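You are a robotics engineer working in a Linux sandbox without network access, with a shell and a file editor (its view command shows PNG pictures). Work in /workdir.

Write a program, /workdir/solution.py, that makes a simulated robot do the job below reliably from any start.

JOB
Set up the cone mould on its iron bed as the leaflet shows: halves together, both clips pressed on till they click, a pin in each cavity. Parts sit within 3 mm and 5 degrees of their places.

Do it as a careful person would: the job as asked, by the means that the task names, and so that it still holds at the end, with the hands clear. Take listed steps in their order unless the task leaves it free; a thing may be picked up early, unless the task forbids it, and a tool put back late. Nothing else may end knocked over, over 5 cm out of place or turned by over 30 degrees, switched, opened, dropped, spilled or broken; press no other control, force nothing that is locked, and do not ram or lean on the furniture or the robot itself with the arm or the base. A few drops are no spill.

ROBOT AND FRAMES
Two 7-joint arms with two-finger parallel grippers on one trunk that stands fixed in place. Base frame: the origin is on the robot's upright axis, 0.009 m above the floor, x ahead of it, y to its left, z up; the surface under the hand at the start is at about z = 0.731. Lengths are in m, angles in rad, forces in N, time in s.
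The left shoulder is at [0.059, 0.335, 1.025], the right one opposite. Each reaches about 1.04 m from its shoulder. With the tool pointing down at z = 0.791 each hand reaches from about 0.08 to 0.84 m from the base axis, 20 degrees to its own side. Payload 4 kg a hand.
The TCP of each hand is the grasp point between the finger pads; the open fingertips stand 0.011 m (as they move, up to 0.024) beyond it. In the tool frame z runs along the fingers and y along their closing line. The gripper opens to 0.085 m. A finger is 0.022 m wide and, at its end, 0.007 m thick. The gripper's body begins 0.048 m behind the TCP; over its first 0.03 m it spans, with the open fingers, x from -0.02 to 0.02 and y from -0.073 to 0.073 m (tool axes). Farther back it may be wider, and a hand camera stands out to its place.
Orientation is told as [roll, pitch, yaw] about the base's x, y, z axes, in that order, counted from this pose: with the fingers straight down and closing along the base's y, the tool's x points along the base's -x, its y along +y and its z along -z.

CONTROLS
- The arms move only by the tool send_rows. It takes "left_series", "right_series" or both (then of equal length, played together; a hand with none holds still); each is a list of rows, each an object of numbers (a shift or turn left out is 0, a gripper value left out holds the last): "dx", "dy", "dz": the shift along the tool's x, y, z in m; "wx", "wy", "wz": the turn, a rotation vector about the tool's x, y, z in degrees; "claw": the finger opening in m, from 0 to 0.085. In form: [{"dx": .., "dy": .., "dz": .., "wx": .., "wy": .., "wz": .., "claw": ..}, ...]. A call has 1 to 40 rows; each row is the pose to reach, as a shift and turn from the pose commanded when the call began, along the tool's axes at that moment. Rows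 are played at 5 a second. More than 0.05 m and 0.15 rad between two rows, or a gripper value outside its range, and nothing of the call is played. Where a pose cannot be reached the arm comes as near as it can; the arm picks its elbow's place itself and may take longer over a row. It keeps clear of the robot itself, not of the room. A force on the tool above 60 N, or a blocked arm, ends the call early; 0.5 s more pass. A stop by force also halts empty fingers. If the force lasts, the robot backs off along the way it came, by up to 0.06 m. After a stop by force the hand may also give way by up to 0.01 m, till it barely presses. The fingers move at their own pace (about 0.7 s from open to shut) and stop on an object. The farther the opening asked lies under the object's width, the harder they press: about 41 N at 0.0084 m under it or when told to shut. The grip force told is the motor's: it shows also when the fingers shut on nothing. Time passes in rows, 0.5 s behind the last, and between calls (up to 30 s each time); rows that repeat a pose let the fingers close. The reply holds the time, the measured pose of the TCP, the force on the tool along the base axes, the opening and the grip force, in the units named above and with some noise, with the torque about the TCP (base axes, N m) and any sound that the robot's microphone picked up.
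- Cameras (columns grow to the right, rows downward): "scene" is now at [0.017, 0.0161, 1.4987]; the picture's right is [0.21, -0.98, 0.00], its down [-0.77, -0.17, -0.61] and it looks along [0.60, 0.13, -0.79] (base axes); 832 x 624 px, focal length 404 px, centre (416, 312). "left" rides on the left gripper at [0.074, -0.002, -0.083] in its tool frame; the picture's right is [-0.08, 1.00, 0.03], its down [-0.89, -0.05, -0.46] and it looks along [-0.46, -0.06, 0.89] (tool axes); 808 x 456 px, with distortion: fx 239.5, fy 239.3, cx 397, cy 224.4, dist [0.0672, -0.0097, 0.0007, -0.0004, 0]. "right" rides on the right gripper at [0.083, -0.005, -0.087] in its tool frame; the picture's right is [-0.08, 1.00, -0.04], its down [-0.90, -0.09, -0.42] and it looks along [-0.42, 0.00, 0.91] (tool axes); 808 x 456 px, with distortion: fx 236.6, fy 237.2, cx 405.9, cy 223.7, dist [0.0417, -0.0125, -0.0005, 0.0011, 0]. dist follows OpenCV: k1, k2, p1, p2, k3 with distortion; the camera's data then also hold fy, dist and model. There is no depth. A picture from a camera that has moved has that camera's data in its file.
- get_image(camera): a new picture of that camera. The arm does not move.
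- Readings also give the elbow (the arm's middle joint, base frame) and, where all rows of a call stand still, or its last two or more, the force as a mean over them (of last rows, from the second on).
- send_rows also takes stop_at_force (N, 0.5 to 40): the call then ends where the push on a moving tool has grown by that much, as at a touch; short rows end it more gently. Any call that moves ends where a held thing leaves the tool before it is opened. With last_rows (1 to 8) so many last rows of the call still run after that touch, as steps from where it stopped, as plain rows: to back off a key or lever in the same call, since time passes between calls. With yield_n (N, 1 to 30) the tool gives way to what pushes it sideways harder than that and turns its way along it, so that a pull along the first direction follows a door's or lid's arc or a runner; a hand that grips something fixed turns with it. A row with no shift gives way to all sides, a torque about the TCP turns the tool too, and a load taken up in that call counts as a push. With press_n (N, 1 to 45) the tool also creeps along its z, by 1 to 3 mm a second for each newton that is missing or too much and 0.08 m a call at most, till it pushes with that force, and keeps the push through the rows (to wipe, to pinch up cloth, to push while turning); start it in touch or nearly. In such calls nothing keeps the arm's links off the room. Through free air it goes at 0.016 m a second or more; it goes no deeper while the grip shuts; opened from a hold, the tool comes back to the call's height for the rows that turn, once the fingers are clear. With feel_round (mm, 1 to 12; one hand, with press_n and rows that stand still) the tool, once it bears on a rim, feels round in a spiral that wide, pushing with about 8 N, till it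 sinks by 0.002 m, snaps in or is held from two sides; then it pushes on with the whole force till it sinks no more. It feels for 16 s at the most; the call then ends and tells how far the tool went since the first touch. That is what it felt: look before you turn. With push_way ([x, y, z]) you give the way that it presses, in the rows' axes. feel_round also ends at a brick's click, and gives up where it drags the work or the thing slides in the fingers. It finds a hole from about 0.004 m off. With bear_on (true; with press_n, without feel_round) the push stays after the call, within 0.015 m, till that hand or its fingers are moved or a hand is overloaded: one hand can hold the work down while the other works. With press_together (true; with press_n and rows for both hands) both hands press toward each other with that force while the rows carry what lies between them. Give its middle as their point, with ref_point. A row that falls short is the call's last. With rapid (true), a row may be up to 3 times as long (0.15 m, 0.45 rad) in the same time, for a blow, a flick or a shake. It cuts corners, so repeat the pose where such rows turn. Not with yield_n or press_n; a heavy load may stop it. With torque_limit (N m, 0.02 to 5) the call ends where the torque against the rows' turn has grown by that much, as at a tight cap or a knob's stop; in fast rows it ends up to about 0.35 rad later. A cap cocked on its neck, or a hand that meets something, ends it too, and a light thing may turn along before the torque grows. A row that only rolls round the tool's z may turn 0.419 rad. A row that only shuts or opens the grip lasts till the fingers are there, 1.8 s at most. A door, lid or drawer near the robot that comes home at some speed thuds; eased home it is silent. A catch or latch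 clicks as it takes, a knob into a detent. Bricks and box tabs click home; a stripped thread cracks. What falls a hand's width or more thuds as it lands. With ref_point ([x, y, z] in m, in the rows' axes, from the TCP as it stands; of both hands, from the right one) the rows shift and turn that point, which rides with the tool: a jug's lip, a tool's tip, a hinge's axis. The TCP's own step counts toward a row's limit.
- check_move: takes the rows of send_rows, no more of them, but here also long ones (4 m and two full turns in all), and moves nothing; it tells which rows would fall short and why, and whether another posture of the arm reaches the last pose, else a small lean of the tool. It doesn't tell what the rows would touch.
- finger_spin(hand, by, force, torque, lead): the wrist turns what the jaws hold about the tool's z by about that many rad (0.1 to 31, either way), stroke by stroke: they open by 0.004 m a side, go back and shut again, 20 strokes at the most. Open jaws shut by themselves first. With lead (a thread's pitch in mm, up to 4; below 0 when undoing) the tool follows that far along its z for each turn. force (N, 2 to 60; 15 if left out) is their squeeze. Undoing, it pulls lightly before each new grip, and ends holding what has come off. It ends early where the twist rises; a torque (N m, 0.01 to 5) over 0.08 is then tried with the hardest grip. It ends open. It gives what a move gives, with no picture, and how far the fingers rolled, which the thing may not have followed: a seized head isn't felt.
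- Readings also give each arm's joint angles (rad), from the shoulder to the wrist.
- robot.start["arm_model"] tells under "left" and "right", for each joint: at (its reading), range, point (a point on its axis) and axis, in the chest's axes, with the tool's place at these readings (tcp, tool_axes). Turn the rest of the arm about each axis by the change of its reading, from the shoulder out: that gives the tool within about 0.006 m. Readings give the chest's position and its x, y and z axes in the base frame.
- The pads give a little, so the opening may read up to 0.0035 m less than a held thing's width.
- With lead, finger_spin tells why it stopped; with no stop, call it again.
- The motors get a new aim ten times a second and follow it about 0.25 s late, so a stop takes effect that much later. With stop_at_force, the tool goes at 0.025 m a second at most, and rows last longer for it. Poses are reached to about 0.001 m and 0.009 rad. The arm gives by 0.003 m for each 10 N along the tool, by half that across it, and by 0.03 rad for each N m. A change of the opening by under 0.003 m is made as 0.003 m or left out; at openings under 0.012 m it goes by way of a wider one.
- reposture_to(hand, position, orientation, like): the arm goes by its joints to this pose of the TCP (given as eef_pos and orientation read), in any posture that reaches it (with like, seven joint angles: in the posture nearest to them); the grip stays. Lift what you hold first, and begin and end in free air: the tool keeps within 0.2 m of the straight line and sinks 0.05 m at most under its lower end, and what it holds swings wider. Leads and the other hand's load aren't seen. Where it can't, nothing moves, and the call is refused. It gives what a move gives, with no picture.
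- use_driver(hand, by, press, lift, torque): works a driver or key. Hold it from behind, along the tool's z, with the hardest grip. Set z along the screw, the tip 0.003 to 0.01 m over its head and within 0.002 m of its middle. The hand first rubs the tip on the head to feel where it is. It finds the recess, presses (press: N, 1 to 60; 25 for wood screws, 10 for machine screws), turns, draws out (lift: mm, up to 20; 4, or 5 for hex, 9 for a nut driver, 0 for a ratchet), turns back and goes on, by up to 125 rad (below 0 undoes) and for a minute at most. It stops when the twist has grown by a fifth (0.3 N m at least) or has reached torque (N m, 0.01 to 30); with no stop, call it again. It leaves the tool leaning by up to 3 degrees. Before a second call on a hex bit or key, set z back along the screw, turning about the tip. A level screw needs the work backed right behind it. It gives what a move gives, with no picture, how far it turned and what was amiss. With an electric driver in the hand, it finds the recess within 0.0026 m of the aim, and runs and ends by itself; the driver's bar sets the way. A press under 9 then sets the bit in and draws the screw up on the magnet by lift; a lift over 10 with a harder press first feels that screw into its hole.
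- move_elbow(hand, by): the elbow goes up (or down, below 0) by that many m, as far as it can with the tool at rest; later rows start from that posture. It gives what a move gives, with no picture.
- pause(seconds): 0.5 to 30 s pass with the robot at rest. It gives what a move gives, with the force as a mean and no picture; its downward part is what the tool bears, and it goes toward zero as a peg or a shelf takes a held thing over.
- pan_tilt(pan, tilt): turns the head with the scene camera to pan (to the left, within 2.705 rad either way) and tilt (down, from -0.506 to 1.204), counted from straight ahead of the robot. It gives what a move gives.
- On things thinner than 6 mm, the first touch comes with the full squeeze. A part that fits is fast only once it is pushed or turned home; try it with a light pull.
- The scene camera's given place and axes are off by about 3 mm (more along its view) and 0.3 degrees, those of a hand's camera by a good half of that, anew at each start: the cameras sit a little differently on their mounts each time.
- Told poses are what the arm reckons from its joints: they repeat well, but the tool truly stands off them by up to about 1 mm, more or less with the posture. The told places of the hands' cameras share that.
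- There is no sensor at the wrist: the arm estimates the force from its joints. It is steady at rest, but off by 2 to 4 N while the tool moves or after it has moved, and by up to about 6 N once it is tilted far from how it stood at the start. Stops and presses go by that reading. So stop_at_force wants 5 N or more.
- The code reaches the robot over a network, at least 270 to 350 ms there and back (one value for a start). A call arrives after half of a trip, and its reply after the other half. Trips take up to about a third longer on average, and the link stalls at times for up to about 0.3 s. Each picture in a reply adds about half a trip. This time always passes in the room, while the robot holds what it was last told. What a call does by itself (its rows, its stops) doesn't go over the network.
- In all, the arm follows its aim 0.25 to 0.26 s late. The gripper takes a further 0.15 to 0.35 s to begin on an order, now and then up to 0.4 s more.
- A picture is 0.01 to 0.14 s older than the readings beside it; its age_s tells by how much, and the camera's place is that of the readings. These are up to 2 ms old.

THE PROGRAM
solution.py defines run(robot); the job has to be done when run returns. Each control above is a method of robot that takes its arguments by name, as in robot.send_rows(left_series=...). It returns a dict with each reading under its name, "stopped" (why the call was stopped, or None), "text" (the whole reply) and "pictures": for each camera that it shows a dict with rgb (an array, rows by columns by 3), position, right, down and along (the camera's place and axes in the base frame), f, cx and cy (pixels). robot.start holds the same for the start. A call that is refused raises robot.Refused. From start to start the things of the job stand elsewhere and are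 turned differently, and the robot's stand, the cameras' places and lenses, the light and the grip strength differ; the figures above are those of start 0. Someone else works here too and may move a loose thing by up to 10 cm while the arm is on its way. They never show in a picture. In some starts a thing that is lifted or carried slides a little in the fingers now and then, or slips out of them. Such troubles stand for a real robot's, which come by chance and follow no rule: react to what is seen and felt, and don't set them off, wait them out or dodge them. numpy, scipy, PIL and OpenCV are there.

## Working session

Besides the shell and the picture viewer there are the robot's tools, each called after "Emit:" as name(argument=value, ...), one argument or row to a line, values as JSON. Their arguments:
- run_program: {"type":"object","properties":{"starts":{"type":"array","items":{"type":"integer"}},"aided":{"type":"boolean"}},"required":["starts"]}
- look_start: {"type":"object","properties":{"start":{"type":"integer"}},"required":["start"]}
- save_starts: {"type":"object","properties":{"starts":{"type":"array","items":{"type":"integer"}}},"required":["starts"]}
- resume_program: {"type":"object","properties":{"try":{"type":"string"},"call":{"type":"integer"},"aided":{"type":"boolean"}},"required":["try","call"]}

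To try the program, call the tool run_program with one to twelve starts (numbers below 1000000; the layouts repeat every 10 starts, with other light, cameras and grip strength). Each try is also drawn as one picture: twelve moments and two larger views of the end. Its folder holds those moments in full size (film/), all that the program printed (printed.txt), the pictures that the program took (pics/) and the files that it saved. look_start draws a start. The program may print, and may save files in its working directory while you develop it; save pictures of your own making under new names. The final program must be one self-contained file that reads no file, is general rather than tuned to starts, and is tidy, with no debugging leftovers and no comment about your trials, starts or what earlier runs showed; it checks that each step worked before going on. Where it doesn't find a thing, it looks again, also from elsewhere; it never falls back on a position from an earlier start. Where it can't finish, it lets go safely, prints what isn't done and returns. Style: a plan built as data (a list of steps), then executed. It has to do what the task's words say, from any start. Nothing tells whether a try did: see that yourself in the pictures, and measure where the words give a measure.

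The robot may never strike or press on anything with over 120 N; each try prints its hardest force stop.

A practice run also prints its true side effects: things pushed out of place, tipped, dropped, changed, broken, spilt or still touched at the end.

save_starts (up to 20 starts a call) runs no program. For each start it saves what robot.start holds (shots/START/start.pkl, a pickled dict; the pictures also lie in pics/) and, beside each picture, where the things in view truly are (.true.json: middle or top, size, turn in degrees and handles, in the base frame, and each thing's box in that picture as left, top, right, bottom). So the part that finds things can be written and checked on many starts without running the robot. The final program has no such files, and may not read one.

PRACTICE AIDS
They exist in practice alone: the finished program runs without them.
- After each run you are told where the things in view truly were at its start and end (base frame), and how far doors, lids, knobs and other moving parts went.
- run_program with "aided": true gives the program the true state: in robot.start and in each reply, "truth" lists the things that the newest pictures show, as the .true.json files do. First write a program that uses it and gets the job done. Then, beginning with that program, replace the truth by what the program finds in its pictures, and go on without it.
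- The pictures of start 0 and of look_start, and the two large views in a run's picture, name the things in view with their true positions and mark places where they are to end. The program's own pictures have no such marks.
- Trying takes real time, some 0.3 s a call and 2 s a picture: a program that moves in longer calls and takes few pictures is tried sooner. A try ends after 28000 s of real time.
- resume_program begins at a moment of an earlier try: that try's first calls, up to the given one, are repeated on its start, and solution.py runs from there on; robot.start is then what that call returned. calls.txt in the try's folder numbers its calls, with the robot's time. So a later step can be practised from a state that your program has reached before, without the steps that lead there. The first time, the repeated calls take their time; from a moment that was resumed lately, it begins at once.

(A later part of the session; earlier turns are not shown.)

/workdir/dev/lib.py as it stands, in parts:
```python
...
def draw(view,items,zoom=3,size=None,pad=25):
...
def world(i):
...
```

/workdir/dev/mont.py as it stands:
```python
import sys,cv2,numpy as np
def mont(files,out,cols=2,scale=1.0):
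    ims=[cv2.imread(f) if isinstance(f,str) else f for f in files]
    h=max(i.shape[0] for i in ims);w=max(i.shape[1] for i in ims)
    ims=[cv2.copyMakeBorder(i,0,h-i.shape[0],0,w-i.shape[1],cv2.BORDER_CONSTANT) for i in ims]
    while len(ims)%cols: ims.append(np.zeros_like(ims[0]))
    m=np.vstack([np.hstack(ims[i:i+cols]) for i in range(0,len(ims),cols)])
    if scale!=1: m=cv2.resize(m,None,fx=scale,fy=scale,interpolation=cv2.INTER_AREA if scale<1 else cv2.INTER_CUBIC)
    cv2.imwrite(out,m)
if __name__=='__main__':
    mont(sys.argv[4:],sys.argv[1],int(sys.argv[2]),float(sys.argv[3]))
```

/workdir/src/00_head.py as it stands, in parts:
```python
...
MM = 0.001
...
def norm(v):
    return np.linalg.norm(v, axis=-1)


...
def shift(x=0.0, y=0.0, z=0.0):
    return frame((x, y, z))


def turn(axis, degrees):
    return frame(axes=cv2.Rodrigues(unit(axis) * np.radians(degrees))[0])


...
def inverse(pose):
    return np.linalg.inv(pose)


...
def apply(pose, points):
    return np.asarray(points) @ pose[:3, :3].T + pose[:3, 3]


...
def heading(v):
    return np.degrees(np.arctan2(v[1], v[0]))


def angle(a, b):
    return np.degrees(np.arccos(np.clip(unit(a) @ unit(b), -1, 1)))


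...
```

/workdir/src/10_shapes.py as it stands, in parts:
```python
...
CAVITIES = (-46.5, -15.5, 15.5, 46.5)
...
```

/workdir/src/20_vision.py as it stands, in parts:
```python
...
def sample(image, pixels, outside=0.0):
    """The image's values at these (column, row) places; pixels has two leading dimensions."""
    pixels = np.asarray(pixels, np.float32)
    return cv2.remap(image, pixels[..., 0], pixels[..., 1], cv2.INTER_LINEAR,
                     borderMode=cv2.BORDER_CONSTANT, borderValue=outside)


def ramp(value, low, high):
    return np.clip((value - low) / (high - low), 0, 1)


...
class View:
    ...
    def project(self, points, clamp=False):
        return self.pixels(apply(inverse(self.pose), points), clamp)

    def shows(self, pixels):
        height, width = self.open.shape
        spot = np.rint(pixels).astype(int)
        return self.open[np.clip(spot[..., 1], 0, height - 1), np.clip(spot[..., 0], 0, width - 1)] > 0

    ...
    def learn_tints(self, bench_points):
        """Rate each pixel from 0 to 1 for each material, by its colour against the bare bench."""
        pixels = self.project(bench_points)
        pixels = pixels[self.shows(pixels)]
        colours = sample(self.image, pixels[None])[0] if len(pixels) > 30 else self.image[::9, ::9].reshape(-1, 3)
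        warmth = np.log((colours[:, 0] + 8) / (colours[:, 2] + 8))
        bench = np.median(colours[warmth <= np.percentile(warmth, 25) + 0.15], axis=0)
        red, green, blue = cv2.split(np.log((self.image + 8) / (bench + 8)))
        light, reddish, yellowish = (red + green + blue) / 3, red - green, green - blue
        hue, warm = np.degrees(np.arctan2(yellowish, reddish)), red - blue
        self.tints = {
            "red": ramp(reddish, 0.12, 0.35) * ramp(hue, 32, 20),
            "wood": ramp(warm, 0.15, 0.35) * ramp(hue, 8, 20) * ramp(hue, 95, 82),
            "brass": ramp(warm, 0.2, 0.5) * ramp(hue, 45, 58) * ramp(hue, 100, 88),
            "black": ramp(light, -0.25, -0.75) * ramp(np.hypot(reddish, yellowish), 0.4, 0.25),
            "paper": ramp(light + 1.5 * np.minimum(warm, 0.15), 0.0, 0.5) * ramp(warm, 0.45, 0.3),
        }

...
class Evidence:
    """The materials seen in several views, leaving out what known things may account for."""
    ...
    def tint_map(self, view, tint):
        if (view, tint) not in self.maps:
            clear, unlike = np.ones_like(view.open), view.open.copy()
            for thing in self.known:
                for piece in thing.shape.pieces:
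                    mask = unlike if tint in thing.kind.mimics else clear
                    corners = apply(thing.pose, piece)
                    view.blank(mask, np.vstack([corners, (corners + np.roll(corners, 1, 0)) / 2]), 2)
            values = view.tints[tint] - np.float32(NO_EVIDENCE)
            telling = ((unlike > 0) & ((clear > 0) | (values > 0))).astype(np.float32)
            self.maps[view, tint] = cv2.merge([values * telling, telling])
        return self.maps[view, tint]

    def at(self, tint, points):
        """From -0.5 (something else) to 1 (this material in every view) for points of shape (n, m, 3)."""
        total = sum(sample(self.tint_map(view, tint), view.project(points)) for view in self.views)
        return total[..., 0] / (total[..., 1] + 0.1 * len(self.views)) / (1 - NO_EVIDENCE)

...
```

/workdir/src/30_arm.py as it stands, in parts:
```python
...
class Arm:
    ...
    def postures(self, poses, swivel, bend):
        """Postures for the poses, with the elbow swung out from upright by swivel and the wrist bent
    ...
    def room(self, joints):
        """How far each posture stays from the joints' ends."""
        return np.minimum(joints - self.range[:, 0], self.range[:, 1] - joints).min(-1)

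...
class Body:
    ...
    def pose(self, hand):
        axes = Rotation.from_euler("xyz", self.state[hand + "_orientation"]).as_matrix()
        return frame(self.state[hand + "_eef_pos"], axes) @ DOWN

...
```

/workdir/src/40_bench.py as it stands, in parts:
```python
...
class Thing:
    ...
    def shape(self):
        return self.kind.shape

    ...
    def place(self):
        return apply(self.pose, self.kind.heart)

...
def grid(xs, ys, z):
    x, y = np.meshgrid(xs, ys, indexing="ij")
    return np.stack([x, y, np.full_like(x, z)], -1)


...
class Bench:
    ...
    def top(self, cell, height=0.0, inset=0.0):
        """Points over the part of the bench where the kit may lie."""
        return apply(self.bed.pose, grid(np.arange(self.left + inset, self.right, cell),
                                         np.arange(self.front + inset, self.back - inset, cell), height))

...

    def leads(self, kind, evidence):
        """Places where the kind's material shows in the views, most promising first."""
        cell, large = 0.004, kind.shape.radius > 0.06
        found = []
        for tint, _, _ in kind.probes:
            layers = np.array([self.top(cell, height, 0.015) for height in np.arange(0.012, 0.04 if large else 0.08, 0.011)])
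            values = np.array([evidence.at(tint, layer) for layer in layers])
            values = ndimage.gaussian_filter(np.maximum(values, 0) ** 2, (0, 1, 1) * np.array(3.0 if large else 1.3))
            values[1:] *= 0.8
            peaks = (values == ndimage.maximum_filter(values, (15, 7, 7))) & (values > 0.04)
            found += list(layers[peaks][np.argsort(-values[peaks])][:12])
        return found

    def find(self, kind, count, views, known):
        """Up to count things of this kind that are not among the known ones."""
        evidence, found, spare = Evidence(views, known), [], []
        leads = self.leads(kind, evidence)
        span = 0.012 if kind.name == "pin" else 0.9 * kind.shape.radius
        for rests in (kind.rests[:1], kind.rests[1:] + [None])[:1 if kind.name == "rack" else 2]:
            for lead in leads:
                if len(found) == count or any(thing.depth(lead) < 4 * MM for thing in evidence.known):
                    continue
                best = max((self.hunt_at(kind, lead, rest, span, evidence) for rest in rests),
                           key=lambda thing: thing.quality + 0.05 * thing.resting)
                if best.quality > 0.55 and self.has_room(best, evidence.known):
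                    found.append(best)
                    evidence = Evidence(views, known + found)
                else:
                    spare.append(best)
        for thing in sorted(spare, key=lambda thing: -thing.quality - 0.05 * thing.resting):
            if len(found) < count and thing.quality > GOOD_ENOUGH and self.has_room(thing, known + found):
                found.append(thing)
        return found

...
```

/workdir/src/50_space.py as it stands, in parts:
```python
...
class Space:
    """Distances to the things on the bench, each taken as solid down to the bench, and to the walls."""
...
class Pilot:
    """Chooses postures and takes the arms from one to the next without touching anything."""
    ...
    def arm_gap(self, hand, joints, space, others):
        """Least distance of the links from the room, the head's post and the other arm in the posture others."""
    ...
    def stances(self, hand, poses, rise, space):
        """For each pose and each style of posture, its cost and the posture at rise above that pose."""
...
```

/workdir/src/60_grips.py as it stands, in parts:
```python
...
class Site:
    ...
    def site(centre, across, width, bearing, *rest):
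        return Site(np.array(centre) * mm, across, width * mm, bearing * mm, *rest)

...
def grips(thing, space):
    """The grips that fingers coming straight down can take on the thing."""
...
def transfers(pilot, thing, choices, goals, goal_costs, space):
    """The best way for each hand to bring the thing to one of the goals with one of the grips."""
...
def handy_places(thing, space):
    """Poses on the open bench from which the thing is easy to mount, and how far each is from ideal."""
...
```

View /workdir/pics/a.png

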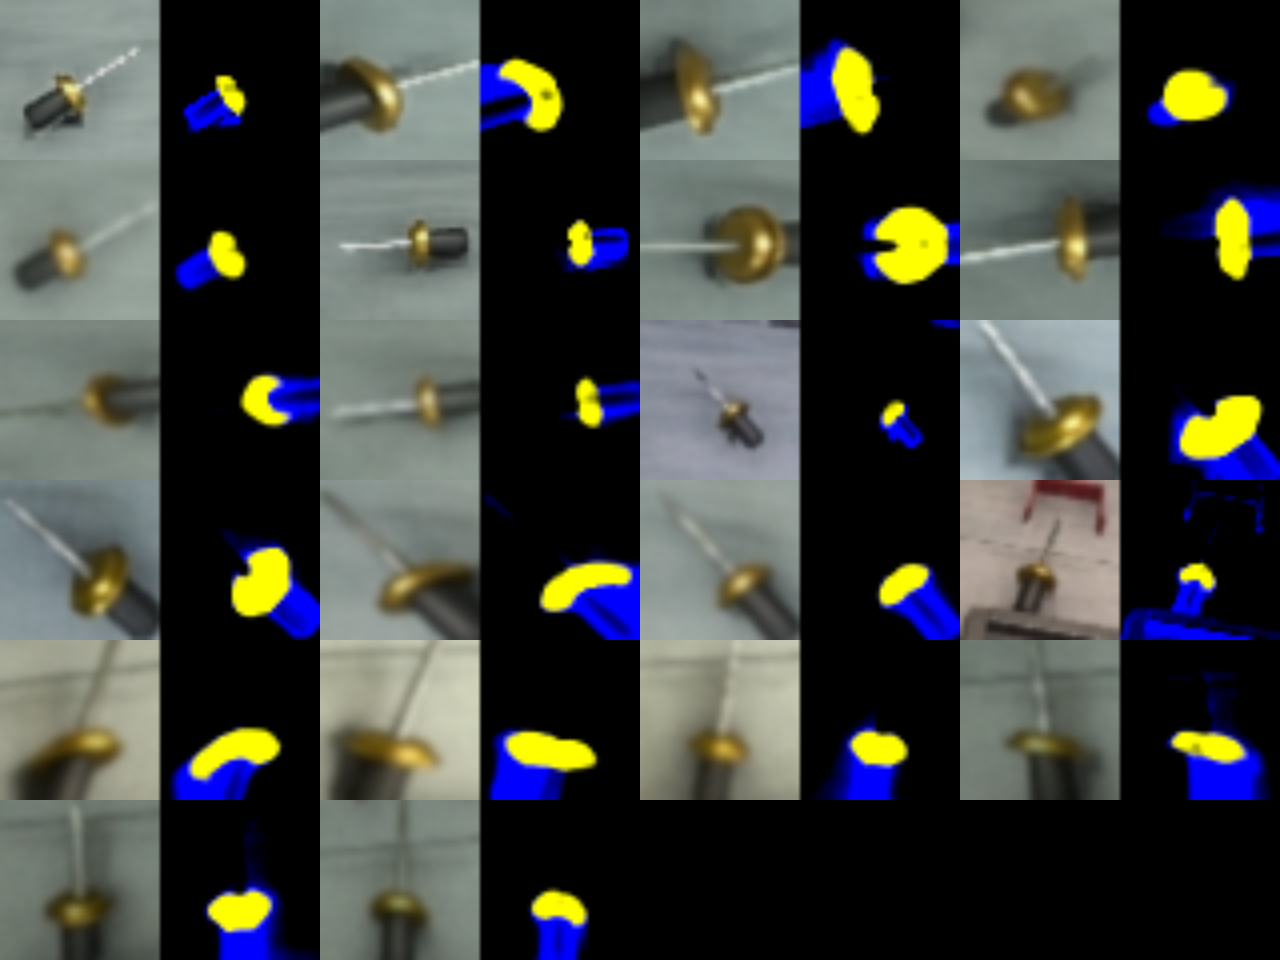

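```bash
cd /workdir && python3 - <<'E'
s=open('src/40_bench.py').read()
a=s.index('    def leads(');b=s.index('    def find(self')
s=s[:a]+'''    def leads(self, kind, evidence):
        """Places where the kind's materials show side by side in the views, most promising first."""
        large = kind.shape.radius > 0.06
        layers = np.array([self.top(0.004, height, 0.015) for height in np.arange(0.012, 0.04 if large else 0.09, 0.011)])
        shown = [ndimage.gaussian_filter(np.maximum([evidence.at(tint, layer) for layer in layers], 0) ** 2,
                                         (0, 1, 1) * np.array(3.0 if large else 1.3)) for tint, _, _ in kind.probes]
        values = shown[0] * ndimage.maximum_filter(shown[-1], (3, 9, 9))
        values[1:] *= 0.7
        peaks = (values == ndimage.maximum_filter(values, (15, 7, 7))) & (values > 0.003)
        return layers[peaks][np.argsort(-values[peaks])][:16]

'''+s[b:]
s=s.rstrip()+'''

    def lightness(self, half, views):
        """How light a half's wood is against the bench, which is what tells the two apart."""
        points = apply(half.pose, half.kind.probes[0][2])
        values = [sample(view.tints["green"], pixels[None])[0][view.shows(pixels)]
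                  for view in views for pixels in [view.project(points)]]
        return np.median(np.concatenate(values))

    def find_clutter(self, views):
        """Mark whatever else stands to the right of the bed, as posts too tall to be passed over."""
        points = apply(self.bed.pose, grid(np.arange(0.15, self.right + 0.25, 0.003), np.arange(self.front + 0.03, self.back, 0.003), 0.004))
        shown = ndimage.gaussian_filter(Evidence(views, self.fixed + self.parts).at("other", points), 1.5) > 0.45
        self.clutter = points[shown] + 0.17 * Z


'''
s=s.replace('''mask = unlike if tint in thing.kind.mimics else clear''','XX')
open('src/40_bench.py','w').write(s)
s=open('src/20_vision.py').read()
s=s.replace('''            "paper":''','''            "other": np.maximum(ramp(np.abs(light), 0.2, 0.5), ramp(np.hypot(reddish, yellowish), 0.12, 0.3)),
            "green": green,
            "paper":''')
s=s.replace('if tint in thing.kind.mimics else','if tint in (*thing.kind.mimics, "other") else')
open('src/20_vision.py','w').write(s)
E
python3 dev/ex5.py | grep pier
cat > dev/ex6.py <<'E'
from lib import *
ims=[]
for i in range(10):
    b,vs,B=world(i)
    print(i,[(p.kind.name,round(float(B.lightness(p,vs)),2)) for p in B.parts[:2]])
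    B.find_clutter(vs);t=time.time();sp=Space(B,B.fixed+B.parts);print(time.time()-t)
    ims.append(cv2.cvtColor(cv2.resize(cv2.convertScaleAbs(sp.gaps[3].T[::-1].copy(),alpha=20),None,fx=.3,fy=.3,interpolation=cv2.INTER_AREA),cv2.COLOR_GRAY2BGR));ims[-1][-2:]=100;ims[-1][:,-2:]=100
mont(ims,'pics/a.png',4)
E
python3 dev/ex6.py
```

```text
   pier q0.58  [0 1 0] dy 2 | pier q0.59  [1 0 0] dy -2 | pier q0.60  [0 1 0] dy 135 | pier q0.61  [0 1 0] dy -0 1.8s
   pier q0.65  [-1  0  0] dy -0 | pier q0.64  [-1  0  0] dy 1 | pier q0.70  [0 1 0] dy -0 | pier q0.67  [0 0 0] dy -0 1.8s
   pier q0.65  [ 0  0 -2] dy -1 | pier q0.65  [-1  0 -2] dy -0 | pier q0.65  [ 0  0 -2] dy 1 | pier q0.70  [ 0 -1 -2] dy 0 1.7s
   pier q0.60  [1 0 0] dy -1 | pier q0.65  [1 1 0] dy -1 | pier q0.65  [0 0 0] dy -1 | pier q0.65  [0 0 0] dy 0 1.4s
   pier q0.67  [ 1  2 -1] dy 1 | pier q0.70  [ 0  0 -1] dy 1 | pier q0.69  [ 1  1 -1] dy -0 | pier q0.64 FREE7 [ 1  0 -1] dy -141 4.5s
   pier q0.61  [ 0  0 -1] dy -1 | pier q0.68  [0 0 0] dy 0 | pier q0.65  [-1  0  0] dy 0 | pier q0.66  [-1 -1  0] dy -1 1.5s
   pier q0.67  [ 0 -1  0] dy 0 | pier q0.64  [ 0 -1  0] dy -0 | pier q0.63  [-1 -1  0] dy 1 | pier q0.60 FREE100 [-1 -1 -1] dy 0 3.6s
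   pier q0.69  [ 0 -1 -1] dy -0 | pier q0.70  [ 0 -2 -1] dy 0 | pier q0.70  [ 0 -1 -1] dy 0 | pier q0.56  [ 0 -1 -1] dy -1 1.4s
   pier q0.70  [-1 -1  0] dy -0 | pier q0.65  [-1 -1 -1] dy 17 | pier q0.72  [-1  0  0] dy 0 | pier q0.71  [-1 -1  0] dy -0 1.7s
   pier q0.63  [ 0  0 -1] dy -0 | pier q0.60  [0 0 0] dy -1 | pier q0.64  [-1  0 -1] dy -1 | pier q0.68  [0 0 0] dy 0 1.7s
0 [('pale half', -0.29), ('dark half', -0.95)]
0.6215734481811523
1 [('pale half', 0.1), ('dark half', -0.63)]
0.6225333213806152
2 [('pale half', 0.01), ('dark half', -0.76)]
0.5993330478668213
3 [('pale half', -0.24), ('dark half', -0.66)]
0.5826127529144287
4 [('dark half', -1.13), ('pale half', -0.18)]
0.6536073684692383
5 [('dark half', -0.97), ('pale half', 0.11)]
0.5765619277954102
6 [('pale half', -0.31), ('dark half', -1.11)]
0.5645973682403564
7 [('pale half', -0.03), ('dark half', -0.72)]
0.5503063201904297
8 [('dark half', -0.89), ('pale half', -0.03)]
0.5709514617919922
9 [('pale half', -0.2), ('dark half', -0.85)]
0.5939595699310303
```

View /workdir/pics/a.png

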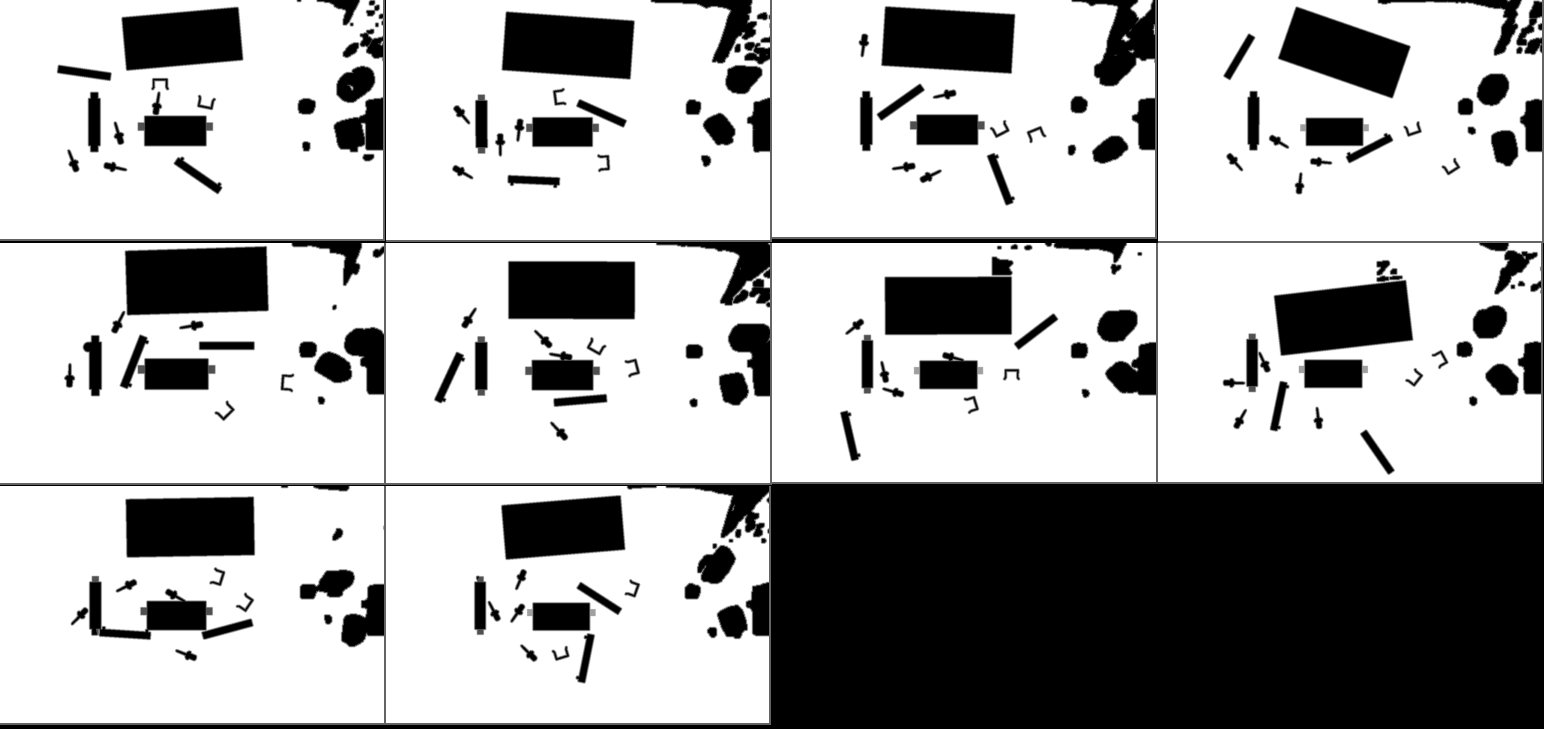

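```bash
cd /workdir && cat > dev/ex8.py <<'E'
from lib import *
def seat(B,n,x=0):
    mm=B.size*MM
    return B.bed.pose@{'dark half':shift(0,10.3*mm,10*mm),'pale half':shift(0,-9.7*mm,10*mm)@turn(Z,180)}.get(n,shift(x*mm,.3*mm,56*mm))
def desc(t):
    T=t.thing.pose@t.grip.tool;G=t.goal@inverse(t.grip.held)
    return '%.1f %s c%s o%.0f tilt %.0f>%.0f az %.0f>%.0f g%.1f'%(t.cost,t.hand[0],(t.grip.site.centre*1e3).round().astype(int)[[0,2]],(t.grip.opening-t.grip.site.width)*1e3,angle(T[:3,2],-Z),angle(G[:3,2],-Z),heading(T[:3,2]),heading(G[:3,2]),t.grip.cost)
for i in map(int,sys.argv[1:]):
    b,vs,B=world(i);P=Pilot(b);print('==',i)
    for n,x in [('dark half',0),('pale half',0),('clip',-74),('clip',74)]+[('pin',x) for x in CAVITIES[::-1]]:
        S=seat(B,n,x);t0=time.time()
        goals={'dark half':[S],'pale half':[S@shift(y=0.018)],'clip':[S,S@turn(Z,180)],'pin':[S@turn(Z,a) for a in range(0,360,15)]}[n];goals=np.array(goals)
        for rep in range(3):
            opts=[];cand=[]
            for th in [p for p in B.parts if p.kind.name==n]:
                sp=Space(B,[p for p in B.fixed+B.parts if p is not th]);G=grips(th,sp);cand.append((th,sp,G))
                opts+=transfers(P,th,[g for g in G if g.site.mounts],goals,np.zeros(len(goals)),sp)
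            if opts:
                t=min(opts,key=lambda t:t.cost);print('  ',n,desc(t),'%.0fs'%(time.time()-t0));B.parts.remove(t.thing);B.fixed.append(Thing(t.thing.kind,S));break
            for th,sp,G in cand:opts+=transfers(P,th,G,*handy_places(th,sp),sp)
            if not opts:print('  ',n,'IMPOSSIBLE',[(c[0].place,len(c[2])) for c in cand]);break
            t=min(opts,key=lambda t:t.cost);print('   move',n,t.thing.place[:2].round(2),t.goal[:2,3].round(2),desc(t));t.thing.pose=t.goal
E
export OMP_NUM_THREADS=1 OPENBLAS_NUM_THREADS=1; (python3 dev/ex8.py 0 1 2 3 4 > /tmp/a.txt 2>&1 &  python3 dev/ex8.py 5 6 7 8 9 > /tmp/b.txt 2>&1; wait); cat /tmp/a.txt /tmp/b.txt
```

```text
== 0
   dark half 0.7 r c[ 0 34] o24 tilt 15>15 az -125>89 g0.0 3s
   pale half IMPOSSIBLE [(array([0.8206, 0.2209, 0.7544]), 406)]
   clip 3.0 l c[ 0 -6] o24 tilt 23>68 az -12>-91 g0.6 2s
   move clip [ 0.78 -0.03] [0.46 0.02] 1.7 r c[ 0 -6] o24 tilt 23>22 az -1>180 g0.6
   clip 1.7 r c[ 0 -6] o24 tilt 15>75 az -0>89 g0.4 2s
   pin 1.0 l c[ 0 20] o24 tilt 23>80 az 16>-31 g0.1 5s
   pin 1.7 l c[ 0 20] o24 tilt 22>80 az 20>-31 g0.1 3s
   pin 1.8 l c[ 0 23] o24 tilt 15>88 az -103>-16 g0.4 2s
   move pin [ 0.71 -0.02] [0.53 0.1 ] 2.1 r c[  0 -19] o24 tilt 15>15 az -10>0 g1.5
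   pin 1.3 r c[ 0 20] o24 tilt 30>73 az -0>-16 g0.4 3s
== 1
   dark half 0.6 r c[ 0 32] o24 tilt 0>0 az -5>-92 g0.0 3s
   pale half 1.9 r c[ 0 32] o24 tilt 8>8 az 63>88 g0.0 3s
   clip 2.3 r c[ 0 -8] o24 tilt 60>30 az 91>88 g1.2 2s
   clip 5.1 l c[ 0 -6] o24 tilt 38>53 az -85>-92 g1.0 1s
   pin 1.1 l c[ 0 20] o24 tilt 23>81 az -122>-17 g0.1 5s
   pin 3.0 l c[ 0 23] o24 tilt 15>88 az -142>-17 g0.3 3s
   pin 5.6 l c[ 0 23] o8 tilt 15>88 az 171>-17 g1.6 2s
   move pin [0.59 0.2 ] [0.47 0.07] 2.9 l c[  0 -24] o24 tilt 15>15 az -2>180 g1.6
   pin 1.4 r c[ 0 23] o24 tilt 23>80 az 0>-17 g0.5 3s
== 2
   dark half 0.7 r c[ 0 33] o24 tilt 15>15 az -162>87 g0.0 3s
   pale half 1.2 l c[ 0 33] o24 tilt 8>8 az -56>-93 g0.0 2s
   clip 3.2 r c[ 0 -8] o24 tilt 60>30 az 25>87 g1.2 2s
   clip 1.4 r c[ 0 -6] o24 tilt 23>68 az -160>87 g0.6 1s
   pin 0.9 l c[ 0 20] o24 tilt 22>81 az 96>-3 g0.1 5s
   pin 1.1 r c[ 0 20] o24 tilt 23>81 az -66>-18 g0.1 4s
   pin 2.5 r c[ 0 20] o24 tilt 22>80 az 100>-18 g0.1 2s
   move pin [0.94 0.17] [0.51 0.08] 3.0 l c[  0 -25] o24 tilt 30>30 az -10>-150 g1.8
   pin 1.2 l c[ 0 20] o24 tilt 30>73 az 30>-18 g0.4 3s
== 3
   dark half 0.6 l c[ 0 31] o24 tilt 0>0 az 31>-86 g0.0 3s
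   pale half 3.7 l c[58 36] o24 tilt 38>38 az -27>-86 g1.7 2s
   clip 1.6 l c[ 0 -6] o24 tilt 30>60 az 22>-86 g0.8 2s
   clip 1.8 r c[ 0 -6] o24 tilt 23>67 az 36>94 g0.6 1s
   pin 1.3 l c[ 0 19] o24 tilt 22>81 az -92>4 g0.1 4s
   pin 1.5 l c[ 0 21] o24 tilt 23>81 az -135>-11 g0.5 3s
   pin 3.0 l c[ 0 21] o24 tilt 22>81 az -3>-11 g0.5 2s
   pin 3.7 l c[ 0 21] o24 tilt 15>88 az -117>4 g0.3 1s
== 4
   dark half 0.7 l c[ 0 34] o24 tilt 15>15 az -21>-90 g0.0 2s
   pale half 1.7 r c[ 0 34] o24 tilt 8>7 az 89>-90 g0.0 2s
   clip 2.1 r c[ 0 -8] o24 tilt 60>30 az -94>90 g1.2 2s
   clip 1.7 r c[ 0 -6] o24 tilt 15>75 az 44>90 g0.4 1s
   pin 0.7 l c[ 0 18] o24 tilt 8>14 az 50>-1 g0.1 8s
   pin 1.3 l c[ 0 21] o24 tilt 23>80 az -2>-15 g0.1 4s
   pin 1.6 l c[ 0 21] o24 tilt 22>81 az -27>-15 g0.1 2s
   pin IMPOSSIBLE [(array([ 0.8303, -0.101 ,  0.7623]), 92)]
== 5
   dark half 0.6 l c[ 0 33] o24 tilt 8>8 az -30>-96 g0.0 3s
   pale half 1.4 l c[ 0 33] o24 tilt 0>0 az 179>84 g0.0 3s
   clip 2.6 r c[ 0 -8] o24 tilt 60>30 az 99>84 g1.2 2s
   clip 1.8 r c[ 0 -6] o24 tilt 15>75 az -35>84 g0.4 1s
   pin 1.0 l c[ 0 20] o24 tilt 22>81 az 37>-21 g0.1 4s
   pin 1.5 l c[ 0 20] o24 tilt 23>81 az -39>-21 g0.1 3s
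   move pin [ 0.73 -0.05] [0.53 0.09] 1.4 r c[ 0 20] o24 tilt 0>0 az -38>-48 g0.1
   pin 1.1 r c[ 0 20] o24 tilt 23>80 az 0>-21 g0.1 5s
   pin IMPOSSIBLE [(array([ 0.6672, -0.1088,  0.7438]), 30)]
== 6
   dark half 0.9 l c[ 0 31] o24 tilt 8>7 az -162>96 g0.0 2s
   pale half 2.4 r c[ 0 31] o24 tilt 15>15 az -47>-84 g0.0 2s
   clip 2.3 r c[ 0 -8] o24 tilt 60>30 az 114>96 g1.2 2s
   clip 1.9 r c[ 0 -6] o24 tilt 15>75 az -174>96 g0.5 1s
   pin 1.0 l c[ 0 19] o24 tilt 22>81 az 80>-9 g0.1 4s
   pin 3.0 r c[ 0 22] o24 tilt 60>43 az 19>-24 g2.0 3s
   move pin [0.76 0.34] [0.47 0.08] 1.5 l c[ 0 22] o24 tilt 8>8 az -45>-180 g0.4
   pin 1.1 r c[ 0 19] o24 tilt 23>80 az 0>-9 g0.1 4s
   pin IMPOSSIBLE [(array([0.6931, 0.0162, 0.7482]), 0)]
== 7
   dark half 0.7 l c[ 0 31] o24 tilt 0>0 az 84>-84 g0.0 3s
   pale half 2.0 l c[ 0 31] o24 tilt 0>0 az 130>96 g0.0 3s
   clip 3.7 r c[ 0 -8] o24 tilt 60>30 az 57>96 g1.2 2s
   move clip [ 0.76 -0.25] [0.49 0.06] 1.2 r c[ 0 -8] o24 tilt 0>0 az -146>-0 g0.1
   clip 1.6 r c[ 0 -6] o24 tilt 23>68 az -0>96 g0.7 2s
   pin 1.6 l c[ 0 19] o24 tilt 23>80 az 12>-9 g0.1 4s
   pin 2.1 l c[ 0 22] o24 tilt 22>80 az -86>-9 g0.6 3s
   pin 2.8 l c[ 0 22] o24 tilt 22>81 az -24>-9 g0.5 2s
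   pin 5.1 l c[ 0 22] o15 tilt 52>51 az 31>-69 g2.3 1s
== 8
   dark half 0.7 l c[ 0 32] o24 tilt 15>15 az 91>-86 g0.0 2s
   pale half 2.0 r c[ 0 32] o24 tilt 8>8 az 109>94 g0.0 2s
   clip 2.3 r c[ 0 -8] o24 tilt 60>30 az 77>94 g1.2 2s
   clip 1.5 r c[ 0 -6] o24 tilt 23>68 az 60>94 g0.6 1s
   pin 1.0 l c[ 0 19] o24 tilt 23>81 az 73>4 g0.1 4s
   move pin [0.74 0.22] [0.49 0.07] 1.0 l c[ 0 19] o24 tilt 7>8 az -59>-180 g0.1
   pin 1.1 r c[ 0 19] o24 tilt 23>80 az 0>-11 g0.1 6s
   move pin [0.63 0.37] [0.49 0.07] 2.5 l c[  0 -24] o24 tilt 7>7 az -40>-180 g1.7
   pin 1.1 r c[ 0 19] o24 tilt 23>80 az 0>-11 g0.1 4s
   pin IMPOSSIBLE [(array([0.7157, 0.0614, 0.7493]), 31)]
== 9
   dark half 0.7 l c[ 0 31] o24 tilt 8>7 az 161>-97 g0.0 3s
   pale half 2.1 r c[ 0 31] o24 tilt 0>0 az -40>83 g0.0 2s
   clip 1.7 l c[ 0 -7] o24 tilt 30>60 az 10>-97 g0.8 2s
   clip 1.5 r c[ 0 -6] o24 tilt 23>68 az 63>83 g0.6 1s
   pin 1.3 l c[ 0 19] o24 tilt 22>81 az 38>-22 g0.1 4s
   pin 2.6 l c[ 0 21] o24 tilt 22>81 az 20>-22 g0.4 3s
   move pin [0.79 0.07] [0.51 0.09] 1.5 l c[ 0 21] o24 tilt 22>22 az -30>180 g0.7
   pin 1.6 r c[ 0 21] o24 tilt 23>80 az 0>-22 g0.6 5s
   move pin [0.68 0.1 ] [0.51 0.09] 2.4 l c[  0 -18] o24 tilt 8>8 az 138>-0 g1.5
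   pin 1.6 r c[ 0 21] o24 tilt 23>80 az 0>-22 g0.6 3s
```

```bash
cd /workdir && cat > dev/ex6.py <<'E'
from lib import *
ims=[]
for i,c in ((5,(.667,-.109)),(6,(.693,.016)),(8,(.716,.061)),(4,(.83,-.1))):
    b,vs,B=world(i)
    t=min(B.parts,key=lambda p:norm(p.place[:2]-c))
    L=inverse(B.bed.pose)@t.pose
    print(i,B.size,(apply(L,np.array([(0,0,27),(0,0,0),(0,0,-44)])*MM*B.size)/MM/B.size).round(1).tolist())
    for v in sorted([v for v in vs if v.shows(v.project(t.place))],key=lambda v:norm(v.eye-t.place))[:3]:
        ims.append(draw(v,[(t.shape,t.pose)],size=(480,300),pad=20))
mont(ims,'pics/a.png',3)
b,vs,B=world(0);P=Pilot(b);th=B.parts[0]
sp=Space(B,[p for p in B.fixed+B.parts if p is not th]);G=grips(th,sp)
T=th.pose@np.array([g.tool for g in G]);arm=b.arms['left']
d=norm(T[:,:3,3]-arm.hand*T[:,:3,2]-arm.shoulder);print(np.sort(d)[[0,10,50,100]],arm.shoulder)
c,q=P.stances('left',T,HOVER,sp);print(np.isfinite(c).sum())
T=T[np.argsort(d)[:4]]
for sw in(-45,-20,0,20):
    q,ok=arm.postures(T,np.full(4,sw),np.ones(4));print(ok,arm.room(q),P.arm_gap('left',q,sp,P.parked['right']),q[0])
E
python3 dev/ex6.py
```

```text
5 1.0048539295914218 [[27.2, 43.4, 7.3], [1.3, 47.9, 13.4], [-41.0, 55.1, 23.3]]
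6 0.9425502244520026 [[-16.1, 55.0, 7.0], [9.5, 47.9, 12.0], [51.2, 36.5, 20.0]]
8 0.9738814609012292 [[-31.7, 67.8, 6.7], [-8.9, 54.7, 12.8], [28.3, 33.4, 22.6]]
4 1.0428553965067733 [[80.6, 144.2, 7.0], [54.7, 139.9, 13.0], [12.4, 132.8, 22.9]]
[0.7019 0.7028 0.7134 0.7422] [0.0601 0.3354 1.0246]
772
[ True  True  True  True] [0.607  0.6062 0.6024 0.6032] [0.057 0.057 0.057 0.057] [ 0.3703  1.3197  0.8121  0.6419 -0.9912  1.2031  1.8863]
[ True  True  True  True] [0.5955 0.5947 0.5909 0.5917] [0.0582 0.0582 0.0582 0.0582] [ 0.2635  1.2663  0.3632  0.6304 -0.5346  1.0951  1.7649]
[ True  True  True  True] [0.5849 0.5841 0.5803 0.5811] [0.0594 0.0593 0.0595 0.0595] [ 0.1677  1.2605 -0.0017  0.6198 -0.1464  1.054   1.6344]
[ True  True  True  True] [0.5748 0.574  0.5702 0.571 ] [0.0582 0.0582 0.0582 0.0582] [ 0.0774  1.2874 -0.3654  0.6097  0.2491  1.0596  1.4966]
```

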